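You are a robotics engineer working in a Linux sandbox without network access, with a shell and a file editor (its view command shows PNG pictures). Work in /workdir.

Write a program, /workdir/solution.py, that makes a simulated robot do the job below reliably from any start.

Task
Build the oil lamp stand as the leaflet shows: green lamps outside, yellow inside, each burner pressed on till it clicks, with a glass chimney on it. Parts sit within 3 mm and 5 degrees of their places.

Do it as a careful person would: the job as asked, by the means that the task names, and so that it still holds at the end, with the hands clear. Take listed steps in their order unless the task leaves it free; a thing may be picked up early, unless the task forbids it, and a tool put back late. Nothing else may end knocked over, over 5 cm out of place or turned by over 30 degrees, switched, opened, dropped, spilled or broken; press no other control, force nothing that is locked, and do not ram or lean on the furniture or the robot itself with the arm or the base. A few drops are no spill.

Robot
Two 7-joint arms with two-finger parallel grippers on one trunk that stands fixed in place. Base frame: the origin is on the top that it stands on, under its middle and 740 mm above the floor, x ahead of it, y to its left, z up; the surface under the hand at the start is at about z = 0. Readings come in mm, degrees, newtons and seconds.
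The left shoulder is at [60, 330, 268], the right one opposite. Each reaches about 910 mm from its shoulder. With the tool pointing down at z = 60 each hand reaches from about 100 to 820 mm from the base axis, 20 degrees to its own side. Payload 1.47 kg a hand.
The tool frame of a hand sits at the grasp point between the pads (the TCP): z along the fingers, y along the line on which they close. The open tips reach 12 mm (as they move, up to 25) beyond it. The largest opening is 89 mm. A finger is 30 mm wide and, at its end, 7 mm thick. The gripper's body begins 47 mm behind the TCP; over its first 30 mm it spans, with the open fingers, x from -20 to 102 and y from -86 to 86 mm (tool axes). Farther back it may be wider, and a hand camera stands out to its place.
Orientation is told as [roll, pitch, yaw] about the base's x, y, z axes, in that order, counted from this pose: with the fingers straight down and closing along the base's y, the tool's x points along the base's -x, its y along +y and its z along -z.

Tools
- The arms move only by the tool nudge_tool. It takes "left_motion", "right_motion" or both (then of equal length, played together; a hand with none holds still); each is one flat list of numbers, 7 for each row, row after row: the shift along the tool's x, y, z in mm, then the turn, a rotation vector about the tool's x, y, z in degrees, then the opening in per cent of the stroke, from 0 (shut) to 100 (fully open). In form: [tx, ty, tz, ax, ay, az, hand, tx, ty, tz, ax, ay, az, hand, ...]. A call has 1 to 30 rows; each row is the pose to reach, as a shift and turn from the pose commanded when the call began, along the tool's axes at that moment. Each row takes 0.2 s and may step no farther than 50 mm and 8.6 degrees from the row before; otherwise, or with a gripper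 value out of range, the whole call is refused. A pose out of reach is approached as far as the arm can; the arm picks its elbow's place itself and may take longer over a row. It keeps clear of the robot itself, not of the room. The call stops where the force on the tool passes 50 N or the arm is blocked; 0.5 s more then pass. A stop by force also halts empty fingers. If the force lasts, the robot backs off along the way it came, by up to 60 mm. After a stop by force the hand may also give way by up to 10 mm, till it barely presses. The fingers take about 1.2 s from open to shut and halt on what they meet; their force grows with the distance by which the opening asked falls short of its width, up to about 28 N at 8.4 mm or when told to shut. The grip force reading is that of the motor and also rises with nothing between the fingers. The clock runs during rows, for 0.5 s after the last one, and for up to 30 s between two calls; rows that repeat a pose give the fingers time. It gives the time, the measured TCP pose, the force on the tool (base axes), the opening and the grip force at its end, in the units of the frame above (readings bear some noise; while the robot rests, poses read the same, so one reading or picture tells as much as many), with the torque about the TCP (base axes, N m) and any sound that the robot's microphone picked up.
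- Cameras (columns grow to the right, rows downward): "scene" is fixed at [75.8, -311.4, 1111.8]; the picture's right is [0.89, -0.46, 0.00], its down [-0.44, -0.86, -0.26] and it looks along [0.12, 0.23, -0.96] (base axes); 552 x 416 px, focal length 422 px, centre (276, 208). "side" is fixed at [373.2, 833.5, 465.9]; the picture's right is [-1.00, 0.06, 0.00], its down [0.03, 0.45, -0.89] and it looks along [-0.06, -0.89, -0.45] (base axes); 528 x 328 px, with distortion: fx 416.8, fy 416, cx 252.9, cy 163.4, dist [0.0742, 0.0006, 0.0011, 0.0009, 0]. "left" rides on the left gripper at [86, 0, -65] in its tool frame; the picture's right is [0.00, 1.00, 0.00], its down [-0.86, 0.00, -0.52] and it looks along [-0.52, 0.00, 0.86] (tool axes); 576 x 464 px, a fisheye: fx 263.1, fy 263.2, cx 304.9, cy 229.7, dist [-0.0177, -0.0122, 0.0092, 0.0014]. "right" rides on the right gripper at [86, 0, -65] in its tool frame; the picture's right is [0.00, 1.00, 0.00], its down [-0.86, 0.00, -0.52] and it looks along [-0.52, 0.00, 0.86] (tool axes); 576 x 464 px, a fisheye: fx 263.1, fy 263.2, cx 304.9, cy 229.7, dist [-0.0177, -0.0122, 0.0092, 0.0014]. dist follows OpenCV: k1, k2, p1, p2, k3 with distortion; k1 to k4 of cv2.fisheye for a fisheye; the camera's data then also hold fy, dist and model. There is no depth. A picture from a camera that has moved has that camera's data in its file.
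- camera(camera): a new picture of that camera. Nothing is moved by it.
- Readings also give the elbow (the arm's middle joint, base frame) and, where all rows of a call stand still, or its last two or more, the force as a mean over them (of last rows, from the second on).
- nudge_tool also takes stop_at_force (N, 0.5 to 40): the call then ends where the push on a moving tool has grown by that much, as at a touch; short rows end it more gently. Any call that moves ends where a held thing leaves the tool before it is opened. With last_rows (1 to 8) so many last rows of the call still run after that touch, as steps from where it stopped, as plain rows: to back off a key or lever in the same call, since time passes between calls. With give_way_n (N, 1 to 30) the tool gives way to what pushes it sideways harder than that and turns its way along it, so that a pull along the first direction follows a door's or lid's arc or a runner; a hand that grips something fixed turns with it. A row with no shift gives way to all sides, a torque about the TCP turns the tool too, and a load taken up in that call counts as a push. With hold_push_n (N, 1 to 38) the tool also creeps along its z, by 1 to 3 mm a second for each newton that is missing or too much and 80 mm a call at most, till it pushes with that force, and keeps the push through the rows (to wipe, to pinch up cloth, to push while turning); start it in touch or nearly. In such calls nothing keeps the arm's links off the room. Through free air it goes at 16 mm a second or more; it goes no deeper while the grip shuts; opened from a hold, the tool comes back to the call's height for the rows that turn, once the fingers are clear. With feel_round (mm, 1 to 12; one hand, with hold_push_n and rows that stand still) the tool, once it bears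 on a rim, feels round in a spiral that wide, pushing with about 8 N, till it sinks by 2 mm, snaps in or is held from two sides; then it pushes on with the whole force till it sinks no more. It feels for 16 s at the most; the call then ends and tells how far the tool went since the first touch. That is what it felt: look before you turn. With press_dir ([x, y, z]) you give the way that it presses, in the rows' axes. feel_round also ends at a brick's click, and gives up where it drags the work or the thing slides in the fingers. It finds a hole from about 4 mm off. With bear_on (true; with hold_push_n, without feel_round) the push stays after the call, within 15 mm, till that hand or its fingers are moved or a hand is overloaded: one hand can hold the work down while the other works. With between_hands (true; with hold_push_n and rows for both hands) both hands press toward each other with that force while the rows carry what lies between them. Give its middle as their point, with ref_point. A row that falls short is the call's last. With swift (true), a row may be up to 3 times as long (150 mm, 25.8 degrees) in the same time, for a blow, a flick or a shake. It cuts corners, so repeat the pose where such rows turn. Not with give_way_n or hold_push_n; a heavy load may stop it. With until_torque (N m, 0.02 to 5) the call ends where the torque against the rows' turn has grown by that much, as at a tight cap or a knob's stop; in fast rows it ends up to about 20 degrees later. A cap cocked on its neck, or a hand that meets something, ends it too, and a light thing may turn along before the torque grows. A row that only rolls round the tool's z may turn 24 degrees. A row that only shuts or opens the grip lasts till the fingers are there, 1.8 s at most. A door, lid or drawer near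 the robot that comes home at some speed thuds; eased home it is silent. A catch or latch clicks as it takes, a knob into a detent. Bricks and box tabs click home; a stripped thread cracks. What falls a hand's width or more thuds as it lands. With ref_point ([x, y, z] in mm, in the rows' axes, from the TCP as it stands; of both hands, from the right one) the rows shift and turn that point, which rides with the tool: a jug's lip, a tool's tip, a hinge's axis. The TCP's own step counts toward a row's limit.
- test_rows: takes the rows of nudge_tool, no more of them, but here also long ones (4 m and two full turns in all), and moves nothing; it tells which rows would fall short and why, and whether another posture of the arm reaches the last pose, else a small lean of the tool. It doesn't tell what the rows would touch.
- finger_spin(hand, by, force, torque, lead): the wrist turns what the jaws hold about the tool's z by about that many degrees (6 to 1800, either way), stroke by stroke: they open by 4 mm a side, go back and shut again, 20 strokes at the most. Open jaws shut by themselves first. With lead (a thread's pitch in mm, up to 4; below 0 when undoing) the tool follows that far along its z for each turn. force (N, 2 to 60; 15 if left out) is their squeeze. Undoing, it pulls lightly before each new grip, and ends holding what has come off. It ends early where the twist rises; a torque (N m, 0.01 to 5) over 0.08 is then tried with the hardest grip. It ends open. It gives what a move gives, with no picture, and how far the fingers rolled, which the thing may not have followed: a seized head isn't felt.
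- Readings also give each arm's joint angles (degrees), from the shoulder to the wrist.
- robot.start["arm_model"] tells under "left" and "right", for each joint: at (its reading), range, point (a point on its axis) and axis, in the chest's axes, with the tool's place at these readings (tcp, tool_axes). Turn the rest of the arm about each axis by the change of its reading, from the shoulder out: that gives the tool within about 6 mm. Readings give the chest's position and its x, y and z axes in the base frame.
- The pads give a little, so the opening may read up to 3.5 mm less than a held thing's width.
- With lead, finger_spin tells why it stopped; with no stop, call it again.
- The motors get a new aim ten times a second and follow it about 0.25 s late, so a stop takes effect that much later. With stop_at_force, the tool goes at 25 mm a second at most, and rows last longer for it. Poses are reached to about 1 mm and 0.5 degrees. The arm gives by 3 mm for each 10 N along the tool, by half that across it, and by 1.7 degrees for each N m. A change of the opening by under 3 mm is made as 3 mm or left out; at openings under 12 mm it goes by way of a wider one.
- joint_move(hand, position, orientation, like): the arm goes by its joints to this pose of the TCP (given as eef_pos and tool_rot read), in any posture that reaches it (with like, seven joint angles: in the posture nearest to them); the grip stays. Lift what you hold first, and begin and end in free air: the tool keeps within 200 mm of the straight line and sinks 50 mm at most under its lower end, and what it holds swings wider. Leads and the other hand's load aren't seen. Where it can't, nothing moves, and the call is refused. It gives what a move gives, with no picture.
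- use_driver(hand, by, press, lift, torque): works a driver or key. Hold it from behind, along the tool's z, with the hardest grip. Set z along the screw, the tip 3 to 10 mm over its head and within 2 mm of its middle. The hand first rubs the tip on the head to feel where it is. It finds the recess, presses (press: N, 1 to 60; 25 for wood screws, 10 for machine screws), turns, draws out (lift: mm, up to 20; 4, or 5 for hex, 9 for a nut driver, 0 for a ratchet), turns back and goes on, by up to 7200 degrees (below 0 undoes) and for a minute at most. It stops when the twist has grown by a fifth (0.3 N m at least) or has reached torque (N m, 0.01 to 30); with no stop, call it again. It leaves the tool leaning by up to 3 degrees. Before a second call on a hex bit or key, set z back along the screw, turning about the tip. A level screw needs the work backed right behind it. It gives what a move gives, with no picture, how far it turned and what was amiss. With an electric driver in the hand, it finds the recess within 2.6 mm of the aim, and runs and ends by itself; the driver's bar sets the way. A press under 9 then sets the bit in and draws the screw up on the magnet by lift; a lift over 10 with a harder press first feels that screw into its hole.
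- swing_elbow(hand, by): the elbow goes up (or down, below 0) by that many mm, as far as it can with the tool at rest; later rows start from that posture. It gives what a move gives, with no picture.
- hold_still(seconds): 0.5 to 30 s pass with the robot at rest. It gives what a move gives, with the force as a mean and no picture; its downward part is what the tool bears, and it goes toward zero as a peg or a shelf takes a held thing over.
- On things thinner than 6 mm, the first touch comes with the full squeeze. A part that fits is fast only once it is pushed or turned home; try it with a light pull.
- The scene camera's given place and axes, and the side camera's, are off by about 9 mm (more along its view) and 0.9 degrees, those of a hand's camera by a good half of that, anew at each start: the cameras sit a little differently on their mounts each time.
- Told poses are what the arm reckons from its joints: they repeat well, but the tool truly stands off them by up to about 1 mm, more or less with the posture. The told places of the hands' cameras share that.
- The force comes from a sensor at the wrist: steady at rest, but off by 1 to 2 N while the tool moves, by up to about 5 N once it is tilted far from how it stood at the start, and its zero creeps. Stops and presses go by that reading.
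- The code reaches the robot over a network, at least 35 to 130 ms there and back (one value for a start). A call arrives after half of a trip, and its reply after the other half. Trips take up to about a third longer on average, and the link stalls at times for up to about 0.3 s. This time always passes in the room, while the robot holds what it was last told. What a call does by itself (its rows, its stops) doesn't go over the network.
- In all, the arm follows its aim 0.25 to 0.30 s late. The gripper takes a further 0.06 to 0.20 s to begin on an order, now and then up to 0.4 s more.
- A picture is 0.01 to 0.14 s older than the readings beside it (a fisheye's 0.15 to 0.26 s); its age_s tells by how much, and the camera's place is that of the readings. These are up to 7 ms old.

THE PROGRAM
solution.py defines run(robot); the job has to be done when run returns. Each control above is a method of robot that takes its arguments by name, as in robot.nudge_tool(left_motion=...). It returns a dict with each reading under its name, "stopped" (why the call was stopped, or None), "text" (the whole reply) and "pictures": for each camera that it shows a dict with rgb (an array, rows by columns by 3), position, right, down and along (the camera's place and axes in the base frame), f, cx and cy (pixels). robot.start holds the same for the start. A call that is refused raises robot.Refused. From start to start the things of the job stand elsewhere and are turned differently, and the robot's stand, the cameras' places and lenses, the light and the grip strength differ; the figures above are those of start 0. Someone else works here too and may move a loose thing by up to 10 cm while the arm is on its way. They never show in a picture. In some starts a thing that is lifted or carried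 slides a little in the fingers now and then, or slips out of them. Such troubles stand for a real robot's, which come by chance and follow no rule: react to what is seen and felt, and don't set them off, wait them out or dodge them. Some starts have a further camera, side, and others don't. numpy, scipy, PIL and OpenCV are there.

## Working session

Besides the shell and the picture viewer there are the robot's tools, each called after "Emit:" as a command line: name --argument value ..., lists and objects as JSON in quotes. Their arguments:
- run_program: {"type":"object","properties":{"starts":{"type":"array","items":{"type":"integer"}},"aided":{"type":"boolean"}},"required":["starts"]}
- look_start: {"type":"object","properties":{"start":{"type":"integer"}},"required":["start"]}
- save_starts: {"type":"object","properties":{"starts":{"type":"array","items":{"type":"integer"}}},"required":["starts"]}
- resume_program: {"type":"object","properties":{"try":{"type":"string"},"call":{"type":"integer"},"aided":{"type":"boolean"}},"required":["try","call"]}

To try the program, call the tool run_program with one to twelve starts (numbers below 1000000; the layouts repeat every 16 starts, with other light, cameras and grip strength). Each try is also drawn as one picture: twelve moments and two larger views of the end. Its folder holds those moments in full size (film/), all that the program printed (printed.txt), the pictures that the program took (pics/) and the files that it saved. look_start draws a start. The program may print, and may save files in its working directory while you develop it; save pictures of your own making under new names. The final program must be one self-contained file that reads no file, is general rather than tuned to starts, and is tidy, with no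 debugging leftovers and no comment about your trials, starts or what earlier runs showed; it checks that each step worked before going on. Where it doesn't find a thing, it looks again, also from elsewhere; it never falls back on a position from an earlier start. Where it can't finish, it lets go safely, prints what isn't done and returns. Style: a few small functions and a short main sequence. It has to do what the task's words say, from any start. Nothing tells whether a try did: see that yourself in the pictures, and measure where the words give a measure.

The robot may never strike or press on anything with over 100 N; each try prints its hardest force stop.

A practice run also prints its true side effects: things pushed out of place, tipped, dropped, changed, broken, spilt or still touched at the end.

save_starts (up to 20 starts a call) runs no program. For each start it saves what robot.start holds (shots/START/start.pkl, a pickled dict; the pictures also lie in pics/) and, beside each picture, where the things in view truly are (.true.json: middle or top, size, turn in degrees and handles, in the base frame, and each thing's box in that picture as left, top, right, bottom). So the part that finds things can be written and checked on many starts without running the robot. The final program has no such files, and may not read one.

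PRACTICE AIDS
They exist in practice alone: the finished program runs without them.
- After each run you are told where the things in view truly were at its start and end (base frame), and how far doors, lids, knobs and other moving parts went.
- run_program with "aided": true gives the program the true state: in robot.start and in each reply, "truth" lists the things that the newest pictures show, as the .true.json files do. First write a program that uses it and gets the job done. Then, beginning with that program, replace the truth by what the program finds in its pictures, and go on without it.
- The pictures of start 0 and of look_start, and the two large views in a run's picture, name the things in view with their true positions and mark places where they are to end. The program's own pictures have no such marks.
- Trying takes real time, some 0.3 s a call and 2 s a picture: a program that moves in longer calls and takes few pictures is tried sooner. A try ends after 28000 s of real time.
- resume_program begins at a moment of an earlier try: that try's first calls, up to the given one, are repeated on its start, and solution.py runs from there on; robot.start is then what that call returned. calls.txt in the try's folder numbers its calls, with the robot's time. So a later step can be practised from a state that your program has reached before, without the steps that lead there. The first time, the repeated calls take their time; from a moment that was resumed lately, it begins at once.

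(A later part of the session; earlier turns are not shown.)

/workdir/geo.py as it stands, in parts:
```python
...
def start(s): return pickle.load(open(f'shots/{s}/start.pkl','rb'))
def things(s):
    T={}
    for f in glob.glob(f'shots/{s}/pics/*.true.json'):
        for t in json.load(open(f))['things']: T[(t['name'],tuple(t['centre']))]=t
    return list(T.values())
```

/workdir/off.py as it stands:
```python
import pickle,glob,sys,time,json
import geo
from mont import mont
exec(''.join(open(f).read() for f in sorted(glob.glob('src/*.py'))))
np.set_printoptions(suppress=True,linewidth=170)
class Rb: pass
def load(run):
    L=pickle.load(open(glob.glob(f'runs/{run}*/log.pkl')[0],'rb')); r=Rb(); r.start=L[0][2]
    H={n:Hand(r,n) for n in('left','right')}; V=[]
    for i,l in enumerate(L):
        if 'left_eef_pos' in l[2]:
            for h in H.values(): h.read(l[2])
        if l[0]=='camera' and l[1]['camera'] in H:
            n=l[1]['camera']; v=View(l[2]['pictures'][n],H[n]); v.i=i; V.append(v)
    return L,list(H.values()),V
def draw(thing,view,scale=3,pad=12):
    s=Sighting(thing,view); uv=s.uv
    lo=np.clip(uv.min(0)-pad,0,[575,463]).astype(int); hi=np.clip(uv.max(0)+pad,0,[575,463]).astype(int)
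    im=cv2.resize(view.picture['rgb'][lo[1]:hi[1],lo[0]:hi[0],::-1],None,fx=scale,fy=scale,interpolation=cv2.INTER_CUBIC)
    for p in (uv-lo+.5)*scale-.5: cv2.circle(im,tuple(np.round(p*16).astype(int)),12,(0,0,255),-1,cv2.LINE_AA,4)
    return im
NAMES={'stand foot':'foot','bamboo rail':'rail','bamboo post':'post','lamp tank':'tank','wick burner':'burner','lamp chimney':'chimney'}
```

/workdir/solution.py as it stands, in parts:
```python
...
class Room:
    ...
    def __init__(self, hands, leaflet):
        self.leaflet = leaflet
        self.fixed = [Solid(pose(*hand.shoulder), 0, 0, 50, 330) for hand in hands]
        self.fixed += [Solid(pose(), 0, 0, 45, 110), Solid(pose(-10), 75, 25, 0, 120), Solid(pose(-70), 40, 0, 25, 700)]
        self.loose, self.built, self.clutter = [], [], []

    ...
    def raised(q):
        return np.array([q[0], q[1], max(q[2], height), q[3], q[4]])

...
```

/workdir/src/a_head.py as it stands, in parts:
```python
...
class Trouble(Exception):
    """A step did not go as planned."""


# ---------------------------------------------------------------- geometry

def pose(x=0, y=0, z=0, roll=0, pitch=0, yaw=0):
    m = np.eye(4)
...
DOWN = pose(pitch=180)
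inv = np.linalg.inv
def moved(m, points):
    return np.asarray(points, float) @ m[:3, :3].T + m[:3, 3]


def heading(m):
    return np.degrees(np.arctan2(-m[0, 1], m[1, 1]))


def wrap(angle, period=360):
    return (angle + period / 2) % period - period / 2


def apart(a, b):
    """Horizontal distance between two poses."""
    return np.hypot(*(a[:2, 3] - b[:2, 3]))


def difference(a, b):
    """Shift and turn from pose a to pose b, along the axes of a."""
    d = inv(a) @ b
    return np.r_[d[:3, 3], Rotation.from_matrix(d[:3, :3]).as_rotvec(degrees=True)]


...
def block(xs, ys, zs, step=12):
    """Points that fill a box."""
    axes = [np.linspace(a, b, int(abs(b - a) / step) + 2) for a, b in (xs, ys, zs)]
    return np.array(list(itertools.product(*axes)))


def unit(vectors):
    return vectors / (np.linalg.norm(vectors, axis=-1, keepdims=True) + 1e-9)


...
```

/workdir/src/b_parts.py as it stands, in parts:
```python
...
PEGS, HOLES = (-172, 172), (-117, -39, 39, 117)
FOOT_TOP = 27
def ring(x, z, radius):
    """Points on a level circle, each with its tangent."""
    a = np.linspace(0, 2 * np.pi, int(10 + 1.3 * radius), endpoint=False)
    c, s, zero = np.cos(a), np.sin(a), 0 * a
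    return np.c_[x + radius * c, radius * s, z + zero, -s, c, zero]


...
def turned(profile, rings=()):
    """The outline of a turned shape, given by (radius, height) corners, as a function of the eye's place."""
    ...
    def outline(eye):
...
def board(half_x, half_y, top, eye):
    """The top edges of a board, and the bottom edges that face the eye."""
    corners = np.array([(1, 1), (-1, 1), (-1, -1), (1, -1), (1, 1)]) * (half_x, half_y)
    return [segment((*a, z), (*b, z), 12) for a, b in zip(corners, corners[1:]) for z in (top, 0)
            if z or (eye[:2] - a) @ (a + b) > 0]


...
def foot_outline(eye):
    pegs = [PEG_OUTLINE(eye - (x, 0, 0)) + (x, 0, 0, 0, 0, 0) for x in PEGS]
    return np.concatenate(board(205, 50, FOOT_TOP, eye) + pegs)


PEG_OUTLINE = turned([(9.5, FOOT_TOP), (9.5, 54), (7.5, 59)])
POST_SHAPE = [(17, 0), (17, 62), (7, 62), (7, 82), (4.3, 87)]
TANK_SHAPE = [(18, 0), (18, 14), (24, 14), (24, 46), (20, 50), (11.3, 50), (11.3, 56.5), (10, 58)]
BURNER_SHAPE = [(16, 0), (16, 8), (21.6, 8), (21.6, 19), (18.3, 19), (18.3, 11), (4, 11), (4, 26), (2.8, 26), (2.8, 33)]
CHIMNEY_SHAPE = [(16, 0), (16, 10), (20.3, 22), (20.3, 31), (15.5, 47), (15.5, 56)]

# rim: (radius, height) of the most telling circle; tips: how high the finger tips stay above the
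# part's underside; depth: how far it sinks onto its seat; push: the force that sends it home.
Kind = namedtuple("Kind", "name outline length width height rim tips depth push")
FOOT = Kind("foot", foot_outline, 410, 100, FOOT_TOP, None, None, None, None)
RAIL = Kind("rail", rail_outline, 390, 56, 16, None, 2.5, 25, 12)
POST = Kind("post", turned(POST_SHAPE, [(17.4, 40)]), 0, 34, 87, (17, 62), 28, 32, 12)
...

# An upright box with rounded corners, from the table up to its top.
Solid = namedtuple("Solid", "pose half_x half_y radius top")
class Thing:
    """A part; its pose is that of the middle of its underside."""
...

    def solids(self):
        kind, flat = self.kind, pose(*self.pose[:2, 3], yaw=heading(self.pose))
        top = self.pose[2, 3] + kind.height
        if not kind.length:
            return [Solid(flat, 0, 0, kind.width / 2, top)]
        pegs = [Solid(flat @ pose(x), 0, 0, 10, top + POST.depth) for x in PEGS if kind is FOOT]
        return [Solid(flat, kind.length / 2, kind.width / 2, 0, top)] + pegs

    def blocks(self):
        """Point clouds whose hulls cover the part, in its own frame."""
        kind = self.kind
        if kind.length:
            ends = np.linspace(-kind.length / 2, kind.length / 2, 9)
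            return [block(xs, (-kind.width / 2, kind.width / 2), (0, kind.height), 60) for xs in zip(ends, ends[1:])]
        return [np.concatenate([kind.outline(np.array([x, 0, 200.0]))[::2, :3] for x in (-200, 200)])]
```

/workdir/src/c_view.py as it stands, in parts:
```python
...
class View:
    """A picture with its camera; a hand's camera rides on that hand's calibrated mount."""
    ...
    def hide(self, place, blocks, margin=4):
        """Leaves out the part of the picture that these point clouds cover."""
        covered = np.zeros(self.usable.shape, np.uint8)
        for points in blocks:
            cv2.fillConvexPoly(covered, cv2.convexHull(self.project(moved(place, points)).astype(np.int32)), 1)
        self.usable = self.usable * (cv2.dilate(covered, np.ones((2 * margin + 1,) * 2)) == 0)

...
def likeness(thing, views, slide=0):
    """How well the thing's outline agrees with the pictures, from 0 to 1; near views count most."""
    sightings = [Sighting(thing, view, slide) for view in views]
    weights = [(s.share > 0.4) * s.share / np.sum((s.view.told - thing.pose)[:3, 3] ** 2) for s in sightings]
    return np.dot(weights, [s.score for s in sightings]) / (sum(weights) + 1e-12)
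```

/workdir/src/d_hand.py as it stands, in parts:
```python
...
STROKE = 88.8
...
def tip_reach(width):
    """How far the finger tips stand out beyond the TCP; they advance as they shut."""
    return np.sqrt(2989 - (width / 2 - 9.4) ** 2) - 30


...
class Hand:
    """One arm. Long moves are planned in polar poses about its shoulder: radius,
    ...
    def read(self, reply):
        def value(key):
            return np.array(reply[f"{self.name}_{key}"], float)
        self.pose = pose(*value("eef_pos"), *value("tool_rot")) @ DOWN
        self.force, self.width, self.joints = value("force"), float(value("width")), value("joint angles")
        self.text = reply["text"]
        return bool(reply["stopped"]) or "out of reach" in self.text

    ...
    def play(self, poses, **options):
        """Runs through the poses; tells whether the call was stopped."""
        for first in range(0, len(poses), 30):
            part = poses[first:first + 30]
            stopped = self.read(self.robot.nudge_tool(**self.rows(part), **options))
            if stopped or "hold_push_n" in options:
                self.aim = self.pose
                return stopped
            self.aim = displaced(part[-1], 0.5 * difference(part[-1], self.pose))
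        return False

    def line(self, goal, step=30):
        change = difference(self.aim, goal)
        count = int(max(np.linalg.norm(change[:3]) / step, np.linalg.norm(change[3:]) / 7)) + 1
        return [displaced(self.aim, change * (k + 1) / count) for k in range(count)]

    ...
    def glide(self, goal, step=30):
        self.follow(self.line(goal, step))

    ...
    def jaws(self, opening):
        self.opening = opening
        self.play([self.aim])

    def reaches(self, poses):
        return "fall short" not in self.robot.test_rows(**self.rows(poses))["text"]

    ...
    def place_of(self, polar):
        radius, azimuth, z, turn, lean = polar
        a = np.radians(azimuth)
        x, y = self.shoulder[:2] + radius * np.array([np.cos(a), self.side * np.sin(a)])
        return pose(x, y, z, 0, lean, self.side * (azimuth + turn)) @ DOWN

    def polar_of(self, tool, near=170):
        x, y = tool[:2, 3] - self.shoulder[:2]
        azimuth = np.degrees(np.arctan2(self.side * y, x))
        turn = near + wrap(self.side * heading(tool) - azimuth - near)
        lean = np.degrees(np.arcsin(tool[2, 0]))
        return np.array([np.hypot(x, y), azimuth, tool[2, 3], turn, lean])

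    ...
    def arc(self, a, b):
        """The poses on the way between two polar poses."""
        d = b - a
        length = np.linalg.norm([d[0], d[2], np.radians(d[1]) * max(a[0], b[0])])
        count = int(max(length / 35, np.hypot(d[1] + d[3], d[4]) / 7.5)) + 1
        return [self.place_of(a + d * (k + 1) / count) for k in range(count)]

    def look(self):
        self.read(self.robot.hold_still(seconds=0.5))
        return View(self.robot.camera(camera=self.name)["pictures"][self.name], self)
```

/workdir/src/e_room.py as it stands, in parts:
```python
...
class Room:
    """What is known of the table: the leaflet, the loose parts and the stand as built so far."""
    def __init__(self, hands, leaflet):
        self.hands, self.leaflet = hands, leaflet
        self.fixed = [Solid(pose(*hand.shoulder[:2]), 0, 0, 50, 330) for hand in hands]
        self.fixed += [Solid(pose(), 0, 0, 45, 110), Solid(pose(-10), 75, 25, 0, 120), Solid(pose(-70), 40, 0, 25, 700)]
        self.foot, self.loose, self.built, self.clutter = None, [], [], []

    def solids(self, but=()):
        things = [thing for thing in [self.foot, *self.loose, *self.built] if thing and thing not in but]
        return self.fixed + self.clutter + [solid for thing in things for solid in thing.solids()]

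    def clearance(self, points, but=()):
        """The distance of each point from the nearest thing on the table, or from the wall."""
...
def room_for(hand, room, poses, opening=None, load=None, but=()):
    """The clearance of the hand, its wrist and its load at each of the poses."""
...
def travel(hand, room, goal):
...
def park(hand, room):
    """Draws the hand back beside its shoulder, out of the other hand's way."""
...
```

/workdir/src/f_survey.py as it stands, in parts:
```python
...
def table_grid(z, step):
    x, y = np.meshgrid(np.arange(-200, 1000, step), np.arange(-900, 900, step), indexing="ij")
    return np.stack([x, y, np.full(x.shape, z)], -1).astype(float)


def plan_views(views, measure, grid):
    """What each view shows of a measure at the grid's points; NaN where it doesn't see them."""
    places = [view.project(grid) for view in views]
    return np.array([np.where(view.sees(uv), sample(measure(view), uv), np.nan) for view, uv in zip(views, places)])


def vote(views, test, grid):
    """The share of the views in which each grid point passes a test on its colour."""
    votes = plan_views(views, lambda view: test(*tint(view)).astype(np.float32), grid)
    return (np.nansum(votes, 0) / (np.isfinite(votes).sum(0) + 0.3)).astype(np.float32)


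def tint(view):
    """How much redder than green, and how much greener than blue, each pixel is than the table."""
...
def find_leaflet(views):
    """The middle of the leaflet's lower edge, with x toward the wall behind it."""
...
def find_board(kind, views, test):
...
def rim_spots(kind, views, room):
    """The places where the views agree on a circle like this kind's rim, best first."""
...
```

View /workdir/v/a.png

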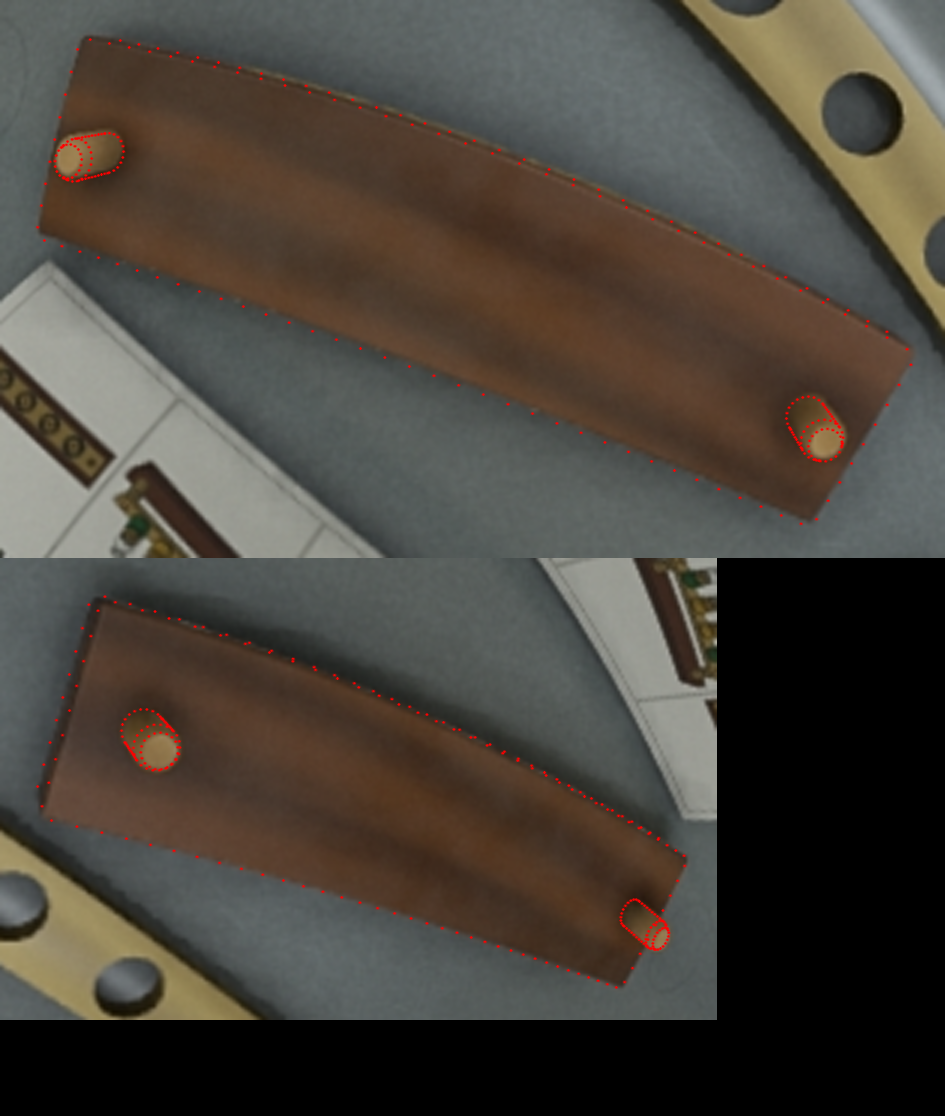

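```bash
cd /workdir && python3 - <<'E'
import re
p='src/b_parts.py'; s=open(p).read()
s=s.replace('''    pegs = [PEG_OUTLINE(eye - (x, 0, 0)) + (x, 0, 0, 0, 0, 0) for x in PEGS]
    return np.concatenate(board(205, 50, FOOT_TOP, eye) + pegs)


PEG_OUTLINE = turned([(9.5, FOOT_TOP), (9.5, 54), (7.5, 59)])
''','''    pegs = [PEG.outline(eye - (x, 0, FOOT_TOP)) + (x, 0, FOOT_TOP, 0, 0, 0) for x in PEGS]
    return np.concatenate(board(205, 50, FOOT_TOP - 3, eye) + pegs)


PEG_SHAPE = [(9.5, 0), (9.5, 27), (7.5, 32)]
''')
s=s.replace('''Kind = namedtuple("Kind", "name outline length width height rim tips depth push")
FOOT = Kind("foot", foot_outline, 410, 100, FOOT_TOP, None, None, None, None)
''','''Kind = namedtuple("Kind", "name outline length width height rim tips depth push", defaults=[None] * 4)
FOOT = Kind("foot", foot_outline, 410, 100, FOOT_TOP)
PEG = Kind("peg", turned(PEG_SHAPE), 0, 19, 32)
''')
i=s.index('    def solids(self):'); j=s.index('    def blocks(self):')
s=s[:i]+'''    def solid(self):
        kind, flat = self.kind, pose(*self.pose[:2, 3], yaw=heading(self.pose))
        size = (kind.length / 2, kind.width / 2, 0) if kind.length else (0, 0, kind.width / 2)
        return Solid(flat, *size, self.pose[2, 3] + kind.height)

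'''+s[j:]
open(p,'w').write(s)
p='src/e_room.py'; s=open(p).read()
s=s.replace("self.foot, self.loose, self.built, self.clutter = None, [], [], []","self.loose, self.built, self.clutter = [], [], []")
s=s.replace('''        things = [thing for thing in [self.foot, *self.loose, *self.built] if thing and thing not in but]
        return self.fixed + self.clutter + [solid for thing in things for solid in thing.solids()]''','''        return self.fixed + self.clutter + [thing.solid() for thing in self.loose + self.built if thing not in but]''')
open(p,'w').write(s)
p='src/a_head.py'; s=open(p).read()
s=s.replace('''def heading(m):''','''def raised(m, by):
    return pose(z=by) @ m


def heading(m):''')
open(p,'w').write(s)
E
cat >> src/f_survey.py <<'E'
def find_small_parts(views, room):
    """Adds the turned parts that stand on the free table, the most convincing first."""
    guesses = [Thing(kind, spot) for kind in (POST, TANK, BURNER, CHIMNEY) for spot in rim_spots(kind, views, room)]
    scores = [likeness(guess, views, 1) for guess in guesses]
    for k in np.argsort(scores)[::-1]:
        thing = guesses[k]
        if scores[k] > thing.kind.faintest and room.clearance(thing.pose[:3, 3] + (0, 0, 5)) > 15:
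            fit([thing], views, ON_TABLE, 1)
            if thing.kind is TANK:
                thing.colour = colour_of(thing, views)
            room.loose.append(thing)
            print('  found', thing.kind.name, thing.colour, thing.pose[:2, 3].round(1), round(scores[k], 2), TRUE(thing))  #dbg


def colour_of(tank, views):
    body = moved(tank.pose, block((-14, 14), (-14, 14), (30, 30), 7))[None]
    return "green" if np.nanmedian(plan_views(views, lambda view: tint(view)[0], body)) < -0.3 else "yellow"


def find_clutter(views, room):
    """Brightly coloured things that are none of the parts."""
    grid = table_grid(30, 4)
    bright = vote(views, lambda redder, greener: (greener > 0.6) | (redder < -0.4), grid) > 0.5
    labels, count = ndimage.label(ndimage.binary_opening(bright & (room.clearance(grid * (1, 1, 0)) > 15), iterations=2))
    for label in range(1, count + 1):
        centre, radius = cv2.minEnclosingCircle(np.float32(grid[labels == label][:, :2]))
        room.clutter.append(Solid(pose(*centre), 0, 0, radius + 20, 120))
        print('  clutter', np.round(centre), round(radius))  #dbg


def tour(hand, room):
    """Pictures of this hand's side of the table, from a wide and a narrow ring."""
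    spots = [(340, 60, 290, 90, 0)] + [(520, azimuth, 290, 90, 0) for azimuth in (45, 15, -15, -45)]
    spots += [(330, -60, 290, 90, 0)] + [(340, azimuth, 290, 250, 0) for azimuth in (-65, -35, 0, 35, 70)]
    views = []
    for spot in map(np.array, spots):
        while spot[0] > 240 and room_for(hand, room, [hand.place_of(spot)])[0] < 30:
            spot[0] -= 40
        if room_for(hand, room, [hand.place_of(spot)])[0] >= 30:
            travel(hand, room, spot)
            views.append(hand.look())
    park(hand, room)
    return views


def find_stand(views, room):
    """Finds the foot; what is built on it goes where the foot has gone."""
    foot = find_board(FOOT, views, lambda redder, greener: (redder > 0.3) & (greener > 0.1))
    fit([foot], views, ON_TABLE, 8)
    print('  foot', foot.pose[:2, 3].round(1), round(heading(foot.pose), 1), round(likeness(foot, views), 2), TRUE(foot))  #dbg
    if likeness(foot, views) < FOOT.faintest:
        raise Trouble("the foot is not to be seen")
    before = heading(room.built[0].pose) if room.built else 90
    foot.pose = pose(*foot.pose[:2, 3], yaw=before + wrap(heading(foot.pose) - before, 180))
    if room.built:
        shift = foot.pose @ inv(room.built[0].pose)
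        for thing in room.built:
            thing.pose = shift @ thing.pose
    else:
        room.built = [foot] + [Thing(PEG, foot.pose @ pose(x, 0, FOOT_TOP)) for x in PEGS]


def survey(room):
    """Looks over the whole table. The first time, the rail also serves to calibrate the hands' cameras."""
    for hand in room.hands:
        park(hand, room)
    views = [view for hand in room.hands for view in tour(hand, room)]
    room.loose, room.clutter = [], []
    if all(thing.kind is not RAIL for thing in room.built):
        rail = find_board(RAIL, views, lambda redder, greener: (greener > 0.3) & (0 < redder) & (redder < 0.35))
        for slide in (12, 4):
            fit([rail], views, ON_TABLE, slide, () if room.built else room.hands)
        print('  rail', rail.pose[:2, 3].round(1), round(heading(rail.pose), 1), round(likeness(rail, views), 2), TRUE(rail), [h.mount.round(2) for h in room.hands])  #dbg
        if likeness(rail, views) > RAIL.faintest:
            room.loose.append(rail)
    find_stand(views, room)
    find_small_parts(views, room)
    find_clutter(views, room)


E
python3 - <<'E'
p='/workdir/src/b_parts.py'; s=open(p).read()
i=s.index('# rim: (radius'); j=s.index('# An upright box')
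s=s[:i]+'''# faintest: the least likeness() that counts as seeing it; rim: radius and height of its most telling circle;
# tips: how high the finger tips stay above its underside; depth: how far it sinks onto its seat;
# push: the force that sends it home.
Kind = namedtuple("Kind", "name outline length width height faintest rim tips depth push", defaults=[None] * 4)
FOOT = Kind("foot", foot_outline, 410, 100, FOOT_TOP, 0.3)
PEG = Kind("peg", turned(PEG_SHAPE), 0, 19, 32, 0.35)
RAIL = Kind("rail", rail_outline, 390, 56, 16, 0.45, None, 2.5, 25, 12)
POST = Kind("post", turned(POST_SHAPE, [(17.4, 40)]), 0, 34, 87, 0.4, (17, 62), 28, 32, 12)
TANK = Kind("tank", turned(TANK_SHAPE), 0, 48, 58, 0.45, (23, 47), 21, 14, 10)
BURNER = Kind("burner", turned(BURNER_SHAPE), 0, 43, 33, 0.4, (20, 19), 5, 8, 36)
CHIMNEY = Kind("chimney", turned(CHIMNEY_SHAPE, [(14, 56)]), 0, 40.5, 56, 0.22, (15, 56), 12.5, 8, 8)

# How far a part may be off where it is expected, along and about its own axes.
ON_TABLE, ON_STAND, IN_HAND = (10, 10, 0, 0, 0, 3), (4, 4, 0.2, 0.3, 0.3, 1), (2, 0.5, 2, 0.2, 2, 0.2)

'''+s[j:]
open(p,'w').write(s)
E
cat > src/g_build.py <<'E'
# ---------------------------------------------------------------- planning a move

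LEANS = (0, 15, -15, 30, -30)
Plan = namedtuple("Plan", "cost hand lean take_yaw put_yaw")


class Slot:
    """A place for a part: on one support, across two, or with none on the bare table."""

    def __init__(self, kind, supports, offset, colour=None):
        self.kind, self.supports, self.offset, self.colour = kind, supports, offset, colour

    def pose(self):
        if not self.supports:
            return self.offset
        seats = [support.pose @ self.offset for support in self.supports]
        if len(seats) == 1:
            return pose(*seats[0][:3, 3])
        a, b = (seat[:3, 3] for seat in seats)
        return pose(*(a + b) / 2, yaw=np.degrees(np.arctan2(b[1] - a[1], b[0] - a[0])))


def grip_pose(kind, place, yaw, lean):
    """The tool's pose when it holds an upright part at this place."""
    height = kind.tips + 15 * abs(np.sin(np.radians(lean))) + 10 * np.cos(np.radians(lean))
    return pose(*place[:3, 3] + (0, 0, height), 0, lean, yaw) @ DOWN @ pose(z=10 - tip_reach(kind.width))


def way_to_take(hand, kind, tool):
    """From the pose that looks at a loose part down to the grip."""
    return [raised(tool, height) for height in (110, 70, 30, 0)]


def way_to_put(hand, kind, tool):
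    """From the pose that looks past the held part at its seat down to the seat."""
    polar = hand.polar_of(tool)
    if kind is RAIL:
        lookout = polar + (0, 0, 150, 90 if polar[3] < 170 else -90, 0)
        return [hand.place_of(lookout), *hand.arc(lookout, polar + (0, 0, 150, 0, 0))[2::3], raised(tool, 60), tool]
    above = raised(tool, kind.height + 25)
    return [pose(*-40 * unit(tool[:2, 0])) @ above, above, raised(tool, 30), tool]


def best_yaw(hand, room, kind, place, lean, way, margin, but, banned):
    """The (cost, yaw) of the roomiest way to hold a part at this place, or None."""
    found = []
    for yaw in heading(place) + np.arange(0, 360, 180 if kind.length else 15):
        poses = way(hand, kind, grip_pose(kind, place, yaw, lean))
        turn = hand.polar_of(poses[-1])[3]
        if 5 < turn < 335 and all(map(hand.spans, poses)) and not any(
                name == hand.name and np.linalg.norm(difference(tool, poses[-1])) < 25 for name, tool in banned):
            gap = room_for(hand, room, poses, kind.width + 2 * margin, but=but).min()
            if gap > 3:
                found.append((60 / min(gap, 30) + abs(turn - 110) / 200, yaw))
    return min(found, default=None)


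def plan(room, thing, slot, hands):
    """The best way for one of the hands to take the thing and put it in the slot, or None."""
    plans = []
    for lean, hand in itertools.product(LEANS, hands):
        cost = abs(lean) / 3 + (apart(thing.pose, pose(*hand.shoulder)) + apart(slot.pose(), pose(*hand.shoulder))) / 500
        if plans and cost + 4 > min(p.cost for p in plans):
            continue
        take = best_yaw(hand, room, thing.kind, thing.pose, lean, way_to_take, 10, [thing], room.banned)
        put = take and best_yaw(hand, room, thing.kind, slot.pose(), lean, way_to_put, 5,
                                [thing, *slot.supports], room.banned)
        if put:
            plans.append(Plan(cost + take[0] + put[0], hand, lean, take[1], put[1]))
    return min(plans, key=lambda p: p.cost, default=None)


# ---------------------------------------------------------------- taking and putting

def locate(thing, view, spread, slide):
    """Corrects the thing's pose from a near view; it must be there."""
    before = thing.pose
    fit([thing], [view], spread, slide)
    print('    see', thing.kind.name, difference(before, thing.pose).round(1), round(likeness(thing, [view]), 2), TRUE(thing), CALL())  #dbg
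    if likeness(thing, [view]) < 0.8 * thing.kind.faintest:
        thing.pose = before
        raise Trouble(f"the {thing.kind.name} is not where it was")


def arrive(hand, room, poses):
    """Travels to the first pose and makes sure that the arm can go on through the others."""
    travel(hand, room, hand.polar_of(poses[0]))
    if not hand.reaches(poses):
        room.banned.append((hand.name, poses[-1]))
        raise OutOfReach(f"the {hand.name} hand can't get there that way")


def take(hand, room, thing, yaw, lean):
    kind = thing.kind
    hand.jaws(STROKE)
    arrive(hand, room, way_to_take(hand, kind, grip_pose(kind, thing.pose, yaw, lean)))
    locate(thing, hand.look(), ON_TABLE, 12)
    if kind.length:
        yaw += wrap(heading(thing.pose) - yaw, 180)
    else:
        thing.pose = pose(*thing.pose[:3, 3], yaw=yaw)
    tool = grip_pose(kind, thing.pose, yaw, lean)
    hand.jaws(kind.width + 20)
    hand.glide(raised(tool, 70))
    if hand.play(hand.line(tool, 10) + [tool], stop_at_force=8):
        raise Trouble(f"something is in the way of the {kind.name}")
    hand.jaws(0)
    print('    grip', hand.width, hand.force, CALL())  #dbg
    if abs(hand.width - kind.width) > 4:
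        raise Trouble(f"the {kind.name} is not in the {hand.name} hand")
    hand.held, hand.grip = thing, inv(hand.pose) @ thing.pose
    room.loose.remove(thing)
    hand.glide(raised(tool, 110), 20)


def aim_at(hand, room, slot, yaw):
    """One look tells how the part sits in the fingers and where its seat is; gives the tool's pose there."""
    thing, view = hand.held, hand.look()
    thing.pose = view.tool @ hand.grip
    locate(thing, view, IN_HAND, 8)
    hand.grip = inv(view.tool) @ thing.pose
    view.hide(thing.pose, thing.blocks(), 6)
    for support in slot.supports:
        locate(support, view, ON_STAND, 8)
    place = slot.pose()
    if thing.kind.length:
        yaw += wrap(heading(place) - yaw, 180)
    yaw += 180 * round(wrap(heading(thing.pose) - heading(view.tool)) / 180)
    return pose(*place[:3, 3], yaw=yaw) @ inv(hand.grip)


def press_home(hand, kind, tool):
    """Lowers the part till it bears, and pushes; gives how far it has stayed above its seat."""
    hand.glide(raised(tool, kind.depth + 6), 15)
    hand.play(hand.line(raised(tool, -4), 3), stop_at_force=6)
    print('    touch', difference(tool, hand.pose).round(1), hand.force, CALL())  #dbg
    down = {"hold_push_n": kind.push, "press_dir": (-tool[2, :3]).tolist()}
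    if hand.pose[2, 3] - tool[2, 3] > 0.8 * kind.depth:
        hand.play([hand.aim] * 5, feel_round=4, **down)
        print('    felt', difference(tool, hand.pose).round(1), hand.force, CALL())  #dbg
    if kind is BURNER or hand.pose[2, 3] - tool[2, 3] > 2:
        hand.play([hand.aim] * 10, **down)
        print('    push', difference(tool, hand.pose).round(1), hand.force, CALL())  #dbg
    return hand.pose[2, 3] - tool[2, 3]


def let_go(hand, rise):
    hand.jaws(hand.held.kind.width + 10)
    hand.held = None
    hand.glide(raised(hand.aim, rise), 20)


def put(hand, room, slot, yaw, lean):
    thing, kind = hand.held, hand.held.kind
    arrive(hand, room, way_to_put(hand, kind, grip_pose(kind, slot.pose(), yaw, lean)))
    tool = aim_at(hand, room, slot, yaw)
    hand.glide(raised(tool, hand.aim[2, 3] - tool[2, 3]))
    if press_home(hand, kind, tool) > 3:
        raise Trouble(f"the {kind.name} doesn't go onto its seat")
    thing.pose = tool @ hand.grip
    let_go(hand, kind.height + 45)
    (room.built if slot.supports else room.loose).append(thing)
    locate(thing, hand.look(), (2, 2, 2, 2, 2, 0.5), 5)


def fill(room, slot):
    """Brings the first fitting part that can be handled, counted from the left, to the slot."""
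    parts = [thing for thing in room.loose if thing.kind is slot.kind and thing.colour == slot.colour]
    for thing in sorted(parts, key=lambda thing: -thing.pose[1, 3]):
        move = plan(room, thing, slot, room.hands)
        if move:
            print(thing.kind.name, thing.pose[:2, 3].round(), '->', slot.pose()[:3, 3].round(), move.hand.name, move.lean, round(move.cost, 1), round(move.take_yaw), round(move.put_yaw), CALL())  #dbg
            for hand in room.hands:
                if hand is not move.hand:
                    park(hand, room)
            take(move.hand, room, thing, move.take_yaw, move.lean)
            put(move.hand, room, slot, move.put_yaw, move.lean)
            return thing
    raise Trouble(f"no {slot.kind.name} can be brought to its place")


def build(room):
    def each(slots):
        return [fill(room, slot) for slot in slots]

    pegs = sorted(room.built[1:], key=lambda peg: -peg.pose[1, 3])
    posts = each(Slot(POST, [peg], pose()) for peg in pegs)
    rail = fill(room, Slot(RAIL, posts, pose(z=62)))
    holes = sorted(HOLES, key=lambda x: -x * rail.pose[1, 0])
    tanks = each(Slot(TANK, [rail], pose(x, 0, 2), "green" if abs(x) > 80 else "yellow") for x in holes)
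    burners = each(Slot(BURNER, [tank], pose(z=50)) for tank in tanks)
    each(Slot(CHIMNEY, [burner], pose(z=11)) for burner in burners)


def run(robot):
    hands = [Hand(robot, name) for name in ("left", "right")]
    pictures = robot.start["pictures"]
    room = Room(hands, find_leaflet([View(pictures["scene"])] + [View(pictures[hand.name], hand) for hand in hands]))
    survey(room)
    build(room)
    for hand in hands:
        park(hand, room)
E
python3 - <<'E'
p='/workdir/src/a_head.py'; s=open(p).read()
s=s.replace('''    """A step did not go as planned."""
''','''    """A step did not go as planned."""


class OutOfReach(Trouble):
    """The arm can't do a step in the way that was planned."""
''')
open(p,'w').write(s)
p='/workdir/src/e_room.py'; s=open(p).read()
s=s.replace("self.loose, self.built, self.clutter = [], [], []","self.loose, self.built, self.clutter, self.banned = [], [], [], []")
open(p,'w').write(s)
E
cat > dbg_log.py <<'E'


import pickle as _pickle, traceback as _tb
np.set_printoptions(suppress=True,linewidth=200)
_N={'stand foot':'foot','bamboo rail':'rail','bamboo post':'post','lamp tank':'tank','wick burner':'burner','lamp chimney':'chimney'}
class _Rec:
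    def __init__(s, robot): s._r=robot; s.start=robot.start; s.Refused=robot.Refused; s.log=[('start',{},robot.start)]; s.n=0; s.last=dict(robot.start)
    def __getattr__(s, k):
        f=getattr(s._r,k)
        def g(**kw):
            try: rep=f(**kw)
            except s.Refused as e: print('   REFUSED',k,str(e)[:200]); raise
            s.n+=1; s.log.append((k,kw,rep)); s.last.update(rep)
            if k=='test_rows':
                if 'fall short' in rep['text']: print('   [%d]'%s.n,rep['text'][:200])
            else:
                extra=[l[:160] for l in rep['text'].split('\n') if not l.startswith(('left_','right_','chest','clock','left j','right j','stops so far','taken'))]
                if extra: print('   [%d]'%s.n,k,extra)
            return rep
        return g
def CALL(): return '[%d t=%.0f]'%(REC.n,REC.last['clock'])
def TRUE(thing):
    T=REC.last.get('truth') or []
    if isinstance(T,dict): T=T.get('things',[])
    c=moved(thing.pose,(0,0,29.5 if thing.kind is FOOT else thing.kind.height/2))
    T=[t for t in T if _N.get(t['name'])==thing.kind.name]
    if not T: return ''
    t=min(T,key=lambda t:np.linalg.norm(c-t['centre'])); return 'err%s tilt %s'%((c-t['centre']).round(1),t.get('tilt'))
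_run=run
def run(robot):
    global REC
    REC=r=_Rec(robot)
    try: _run(r)
    except Exception: print(_tb.format_exc()[-700:])
    finally:
        _pickle.dump(r.log,open('log.pkl','wb'))
        for _ in range(30): print(' '*60)
E
cat >> off.py <<'E'
def TRUE(t): return ''
def CALL(): return ''
def leaflet(L,H):
    r=Rb(); r.start=L[0][2]; hs=[Hand(r,n) for n in('left','right')]; P=r.start['pictures']
    return find_leaflet([View(P['scene'])]+[View(P[h.name],h) for h in hs])
def true_room(s):
    st=geo.start(s); r=Rb(); r.start=st; H=[Hand(r,n) for n in('left','right')]
    room=Room(H,leaflet([(0,0,st)],H)); K={k.name:k for k in(FOOT,RAIL,POST,TANK,BURNER,CHIMNEY)}
    for t in geo.things(s):
        th=Thing(K[NAMES[t['name']]],pose(*t['centre'][:2],yaw=t['yaw'] if t['size'][0]>200 else 0))
        if th.kind is FOOT: room.built=[th]+[Thing(PEG,th.pose@pose(x,0,FOOT_TOP)) for x in PEGS]
        else: room.loose.append(th)
    return room
E
cat > t8.py <<'E'
from off import *
import off
for s in map(int,sys.argv[1:]):
    room=true_room(s); out=[]; t=time.time()
    def fill(room,slot):
        parts=[x for x in room.loose if x.kind is slot.kind]
        for k,th in enumerate(sorted(parts,key=lambda x:-x.pose[1,3])):
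            m=plan(room,th,slot,room.hands)
            if m: break
        else: th=sorted(parts,key=lambda x:-x.pose[1,3])[0]
        out.append(f"{th.kind.name[:2]}{'*'*k}:{m.hand.name[0]}{m.lean or ''}({m.cost:.0f})" if m else f"{th.kind.name}{th.pose[:2,3]}->{slot.pose()[:2,3].round()}NONE")
        room.loose.remove(th); th.pose=slot.pose(); room.built.append(th); return th
    off.fill=fill; off.build(room); print(s,' '.join(out),round(time.time()-t))
E
python3 t8.py 0 1 2 3 4 5 6 7 > v/o1.txt & python3 t8.py 8 9 10 11 12 13 14 15 > v/o2.txt; wait; cat v/o1.txt v/o2.txt
```

```text
0 po:l(6) po:r(5) ra:r(8) ta:l-15(11) ta:r(7) ta:r(6) ta:r15(11) bu:l(6) bu:l(6) bu:r(5) bu:r(6) ch:l(7) ch:l(7) ch:l-15(15) ch:r(7) 2
1 po:l(6) po:r-15(10) ra:l(6) ta:l(6) ta:r(6) ta:r(5) ta:r(5) bu:l(5) bu:l(6) bu:r(6) bu:r(6) ch:l(7) ch:l(8) ch:l(9) ch:r(7) 2
2 po:l(6) po:r(6) ra:l(7) ta:l(6) ta:l(6) ta:r(6) ta:r(6) bu:l(6) bu:l(6) bu:r(6) bu:r15(11) ch:l-15(12) ch:r(8) ch:r(9) ch:l(10) 2
3 po:r(6) po:r(6) ra:r-15(10) ta:r(6) ta:r(6) ta:r(5) ta:r(7) bu:r(6) bu:r(6) bu:r(7) bu:r(6) ch:l(7) ch:r(8) ch:r-15(12) ch:r(7) 3
4 po:l15(12) po:r(5) ra:l(6) ta:l(6) ta:l(6) ta:r(7) ta:r(6) bu:l(6) bu:r(7) bu:r(6) bu:l(7) ch:l(7) ch:l(8) ch:l(8) ch:r(8) 2
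5 po:r(11) po:r(6) ra:r(6) ta:l(6) ta:l(6) ta:l(7) ta:r(6) bu:l(5) bu:l(6) bu:r(6) bu:r(6) ch:r(9) ch:r(8) ch:r(7) ch:r(7) 2
6 po:l(6) po:r(6) ra:r(7) ta:r(7) ta:r(9) ta:r(6) ta:r(6) bu:l(5) bu:l(6) bu:r(6) bu:r(5) ch:l(7) ch:l(7) ch:l(8) ch:r(7) 2
7 po:l(6) po:r(6) ra:r(6) ta:r(6) ta:l(6) ta:r(6) ta:r(5) bu:l(5) bu:l(6) bu:r(6) bu:r(6) ch:l(7) ch:l(8) ch:r15(12) ch:r(7) 2
8 po:l(6) po:r(6) ra:l(6) ta:l(5) ta:l(5) ta:r(6) ta:r(6) bu:l(5) bu:l(6) bu:r(6) bu:r(5) ch:l(7) ch:r(9) ch:r(7) ch:r(8) 2
9 po:l(6) po:r(6) ra:r(19) ta:l(6) ta:l(6) ta:l(7) ta:r(6) bu:l(6) bu:l(6) bu:l(6) bu:r(5) ch:l(7) ch:l(7) ch:r(8) ch:r(7) 2
10 po:l(6) po:l(6) ra:l-15(18) ta:l-15(10) ta:l(5) ta:l(6) ta:r(6) bu:l(5) bu:l-15(10) bu:l(6) bu:r(6) ch:l(7) ch:l(7) ch:r(7) ch:r(7) 2
11 po:l(6) po:l(6) ra:l(7) ta:l(6) ta:l-15(10) ta:l(6) ta:r(6) bu:l(5) bu:l(6) bu:l(5) bu:l(6) ch:l(7) ch:l(7) ch:r(8) ch:r(7) 2
12 po:l15(11) po:r15(11) ra:r(9) ta:l(6) ta:l(6) ta:r(6) ta:r(6) bu:l(6) bu:l(6) bu:r(6) bu:r(6) ch:l(8) ch:l(7) ch:r15(12) ch:r(8) 2
13 po:l(6) po:r(6) ra:l(6) ta:l(6) ta:l(6) ta:l(6) ta:r(6) bu:l(6) bu:r(8) bu:l(6) bu:r(6) ch:l-15(12) ch:l(8) ch:r(7) ch:r(8) 2
14 po:l(7) po:r(6) ra:r(7) ta:l(6) ta:r(6) ta:r(6) ta:r(6) bu:r(6) bu:r(6) bu:r(7) bu:r(6) ch:l(7) ch:l(7) ch:l(8) ch:r(7) 2
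15 po:l-30(16) po:l(6) ra:l(7) ta:l(6) ta:l(5) ta:l(6) ta:r(6) bu:l(6) bu:l(6) bu:l(7) bu:l(6) ch:l(7) ch:l(9) ch:l(7) ch:r(7) 2
```

```bash
cd /workdir && cat > mk.sh <<'E'
#!/bin/bash
# mk.sh dbg | final
cd /workdir
if [ "$1" = final ]; then cat src/*.py | grep -v '#dbg' > solution.py; else cat src/*.py dbg_log.py > solution.py; fi
python3 -m py_compile solution.py && wc -l solution.py
E
chmod +x mk.sh; ./mk.sh dbg
```

```text
949 solution.py
```

Emit:
run_program --starts '[8]' --aided true

```text
start 8: the program ran to its end; ended at 436 s after 301 calls; force stops 0; side effects: pelita burner0 is still touched; picture: runs/008_start8/film.png
truly, at the start (base frame, mm): stand foot middle [354.0, 9.0, 30.0], turned -86.0 degrees; bamboo post middle [477.0, 221.0, 44.0], turned 175.0 degrees; bamboo post middle [502.0, -52.0, 44.0], turned 72.0 degrees; bamboo rail middle [201.0, 13.0, 8.0], turned 90.0 degrees; lamp tank middle [282.0, -268.0, 29.0], turned 174.0 degrees; lamp chimney middle [361.0, -271.0, 28.0], turned 149.0 degrees; lamp tank middle [346.0, 511.0, 29.0], turned 86.0 degrees; lamp chimney middle [567.0, 268.0, 28.0], turned 127.0 degrees; lamp tank middle [500.0, -153.0, 29.0], turned 164.0 degrees; lamp chimney middle [155.0, 263.0, 28.0], turned 83.0 degrees; lamp tank middle [257.0, 297.0, 29.0], turned 61.0 degrees; lamp chimney middle [505.0, -225.0, 28.0], turned 63.0 degrees; wick burner middle [431.0, 368.0, 17.0], turned 63.0 degrees; wick burner middle [313.0, -377.0, 17.0], turned 150.0 degrees; wick burner middle [251.0, 416.0, 17.0], turned -96.0 degrees; wick burner middle [537.0, -374.0, 17.0], turned -101.0 degrees
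truly, at the end (base frame, mm): stand foot middle [354.0, 9.0, 30.0], turned -86.0 degrees; bamboo post middle [344.0, 180.0, 72.0], turned 167.0 degrees; bamboo post middle [365.0, -163.0, 72.0], turned 71.0 degrees; bamboo rail middle [354.0, 9.0, 98.0], turned 93.0 degrees; lamp tank middle [574.0, 221.0, 24.0], turned -94.0 degrees; lamp chimney middle [361.0, -271.0, 28.0], turned 149.0 degrees; lamp tank middle [202.0, 111.0, 24.0], turned -152.0 degrees; lamp chimney middle [567.0, 270.0, 28.0], turned 127.0 degrees; lamp tank middle [461.0, 12.0, 24.0], turned 40.0 degrees; lamp chimney middle [155.0, 263.0, 28.0], turned 83.0 degrees; lamp tank middle [348.0, 125.0, 121.0], turned 87.0 degrees; lamp chimney middle [505.0, -225.0, 28.0], turned 63.0 degrees; wick burner middle [363.0, 85.0, 217.0], turned 18.0 degrees; wick burner middle [313.0, -377.0, 17.0], turned 150.0 degrees; wick burner middle [348.0, 125.0, 160.0], turned -150.0 degrees; wick burner middle [537.0, -374.0, 17.0], turned -101.0 degrees
RNER, [tank], pose(z=50)) for tank in tanks)
  File "solution.py", line 894, in each
    return [fill(room, slot) for slot in slots]
            ~~~~^^^^^^^^^^^^
  File "solution.py", line 887, in fill
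    put(move.hand, room, slot, move.put_yaw, move.lean)
    ~~~^^^^^^^^^^^^^^^^^^^^^^^^^^^^^^^^^^^^^^^^^^^^^^^^
  File "solution.py", line 866, in put
    tool = aim_at(hand, room, slot, yaw)
  File "solution.py", line 834, in aim_at
    locate(support, view, ON_STAND, 8)
    ~~~~~~^^^^^^^^^^^^^^^^^^^^^^^^^^^^
  File "solution.py", line 792, in locate
    raise Trouble(f"the {thing.kind.name} is not where it was")
<run_path>.Trouble: the tank is not where it was
```

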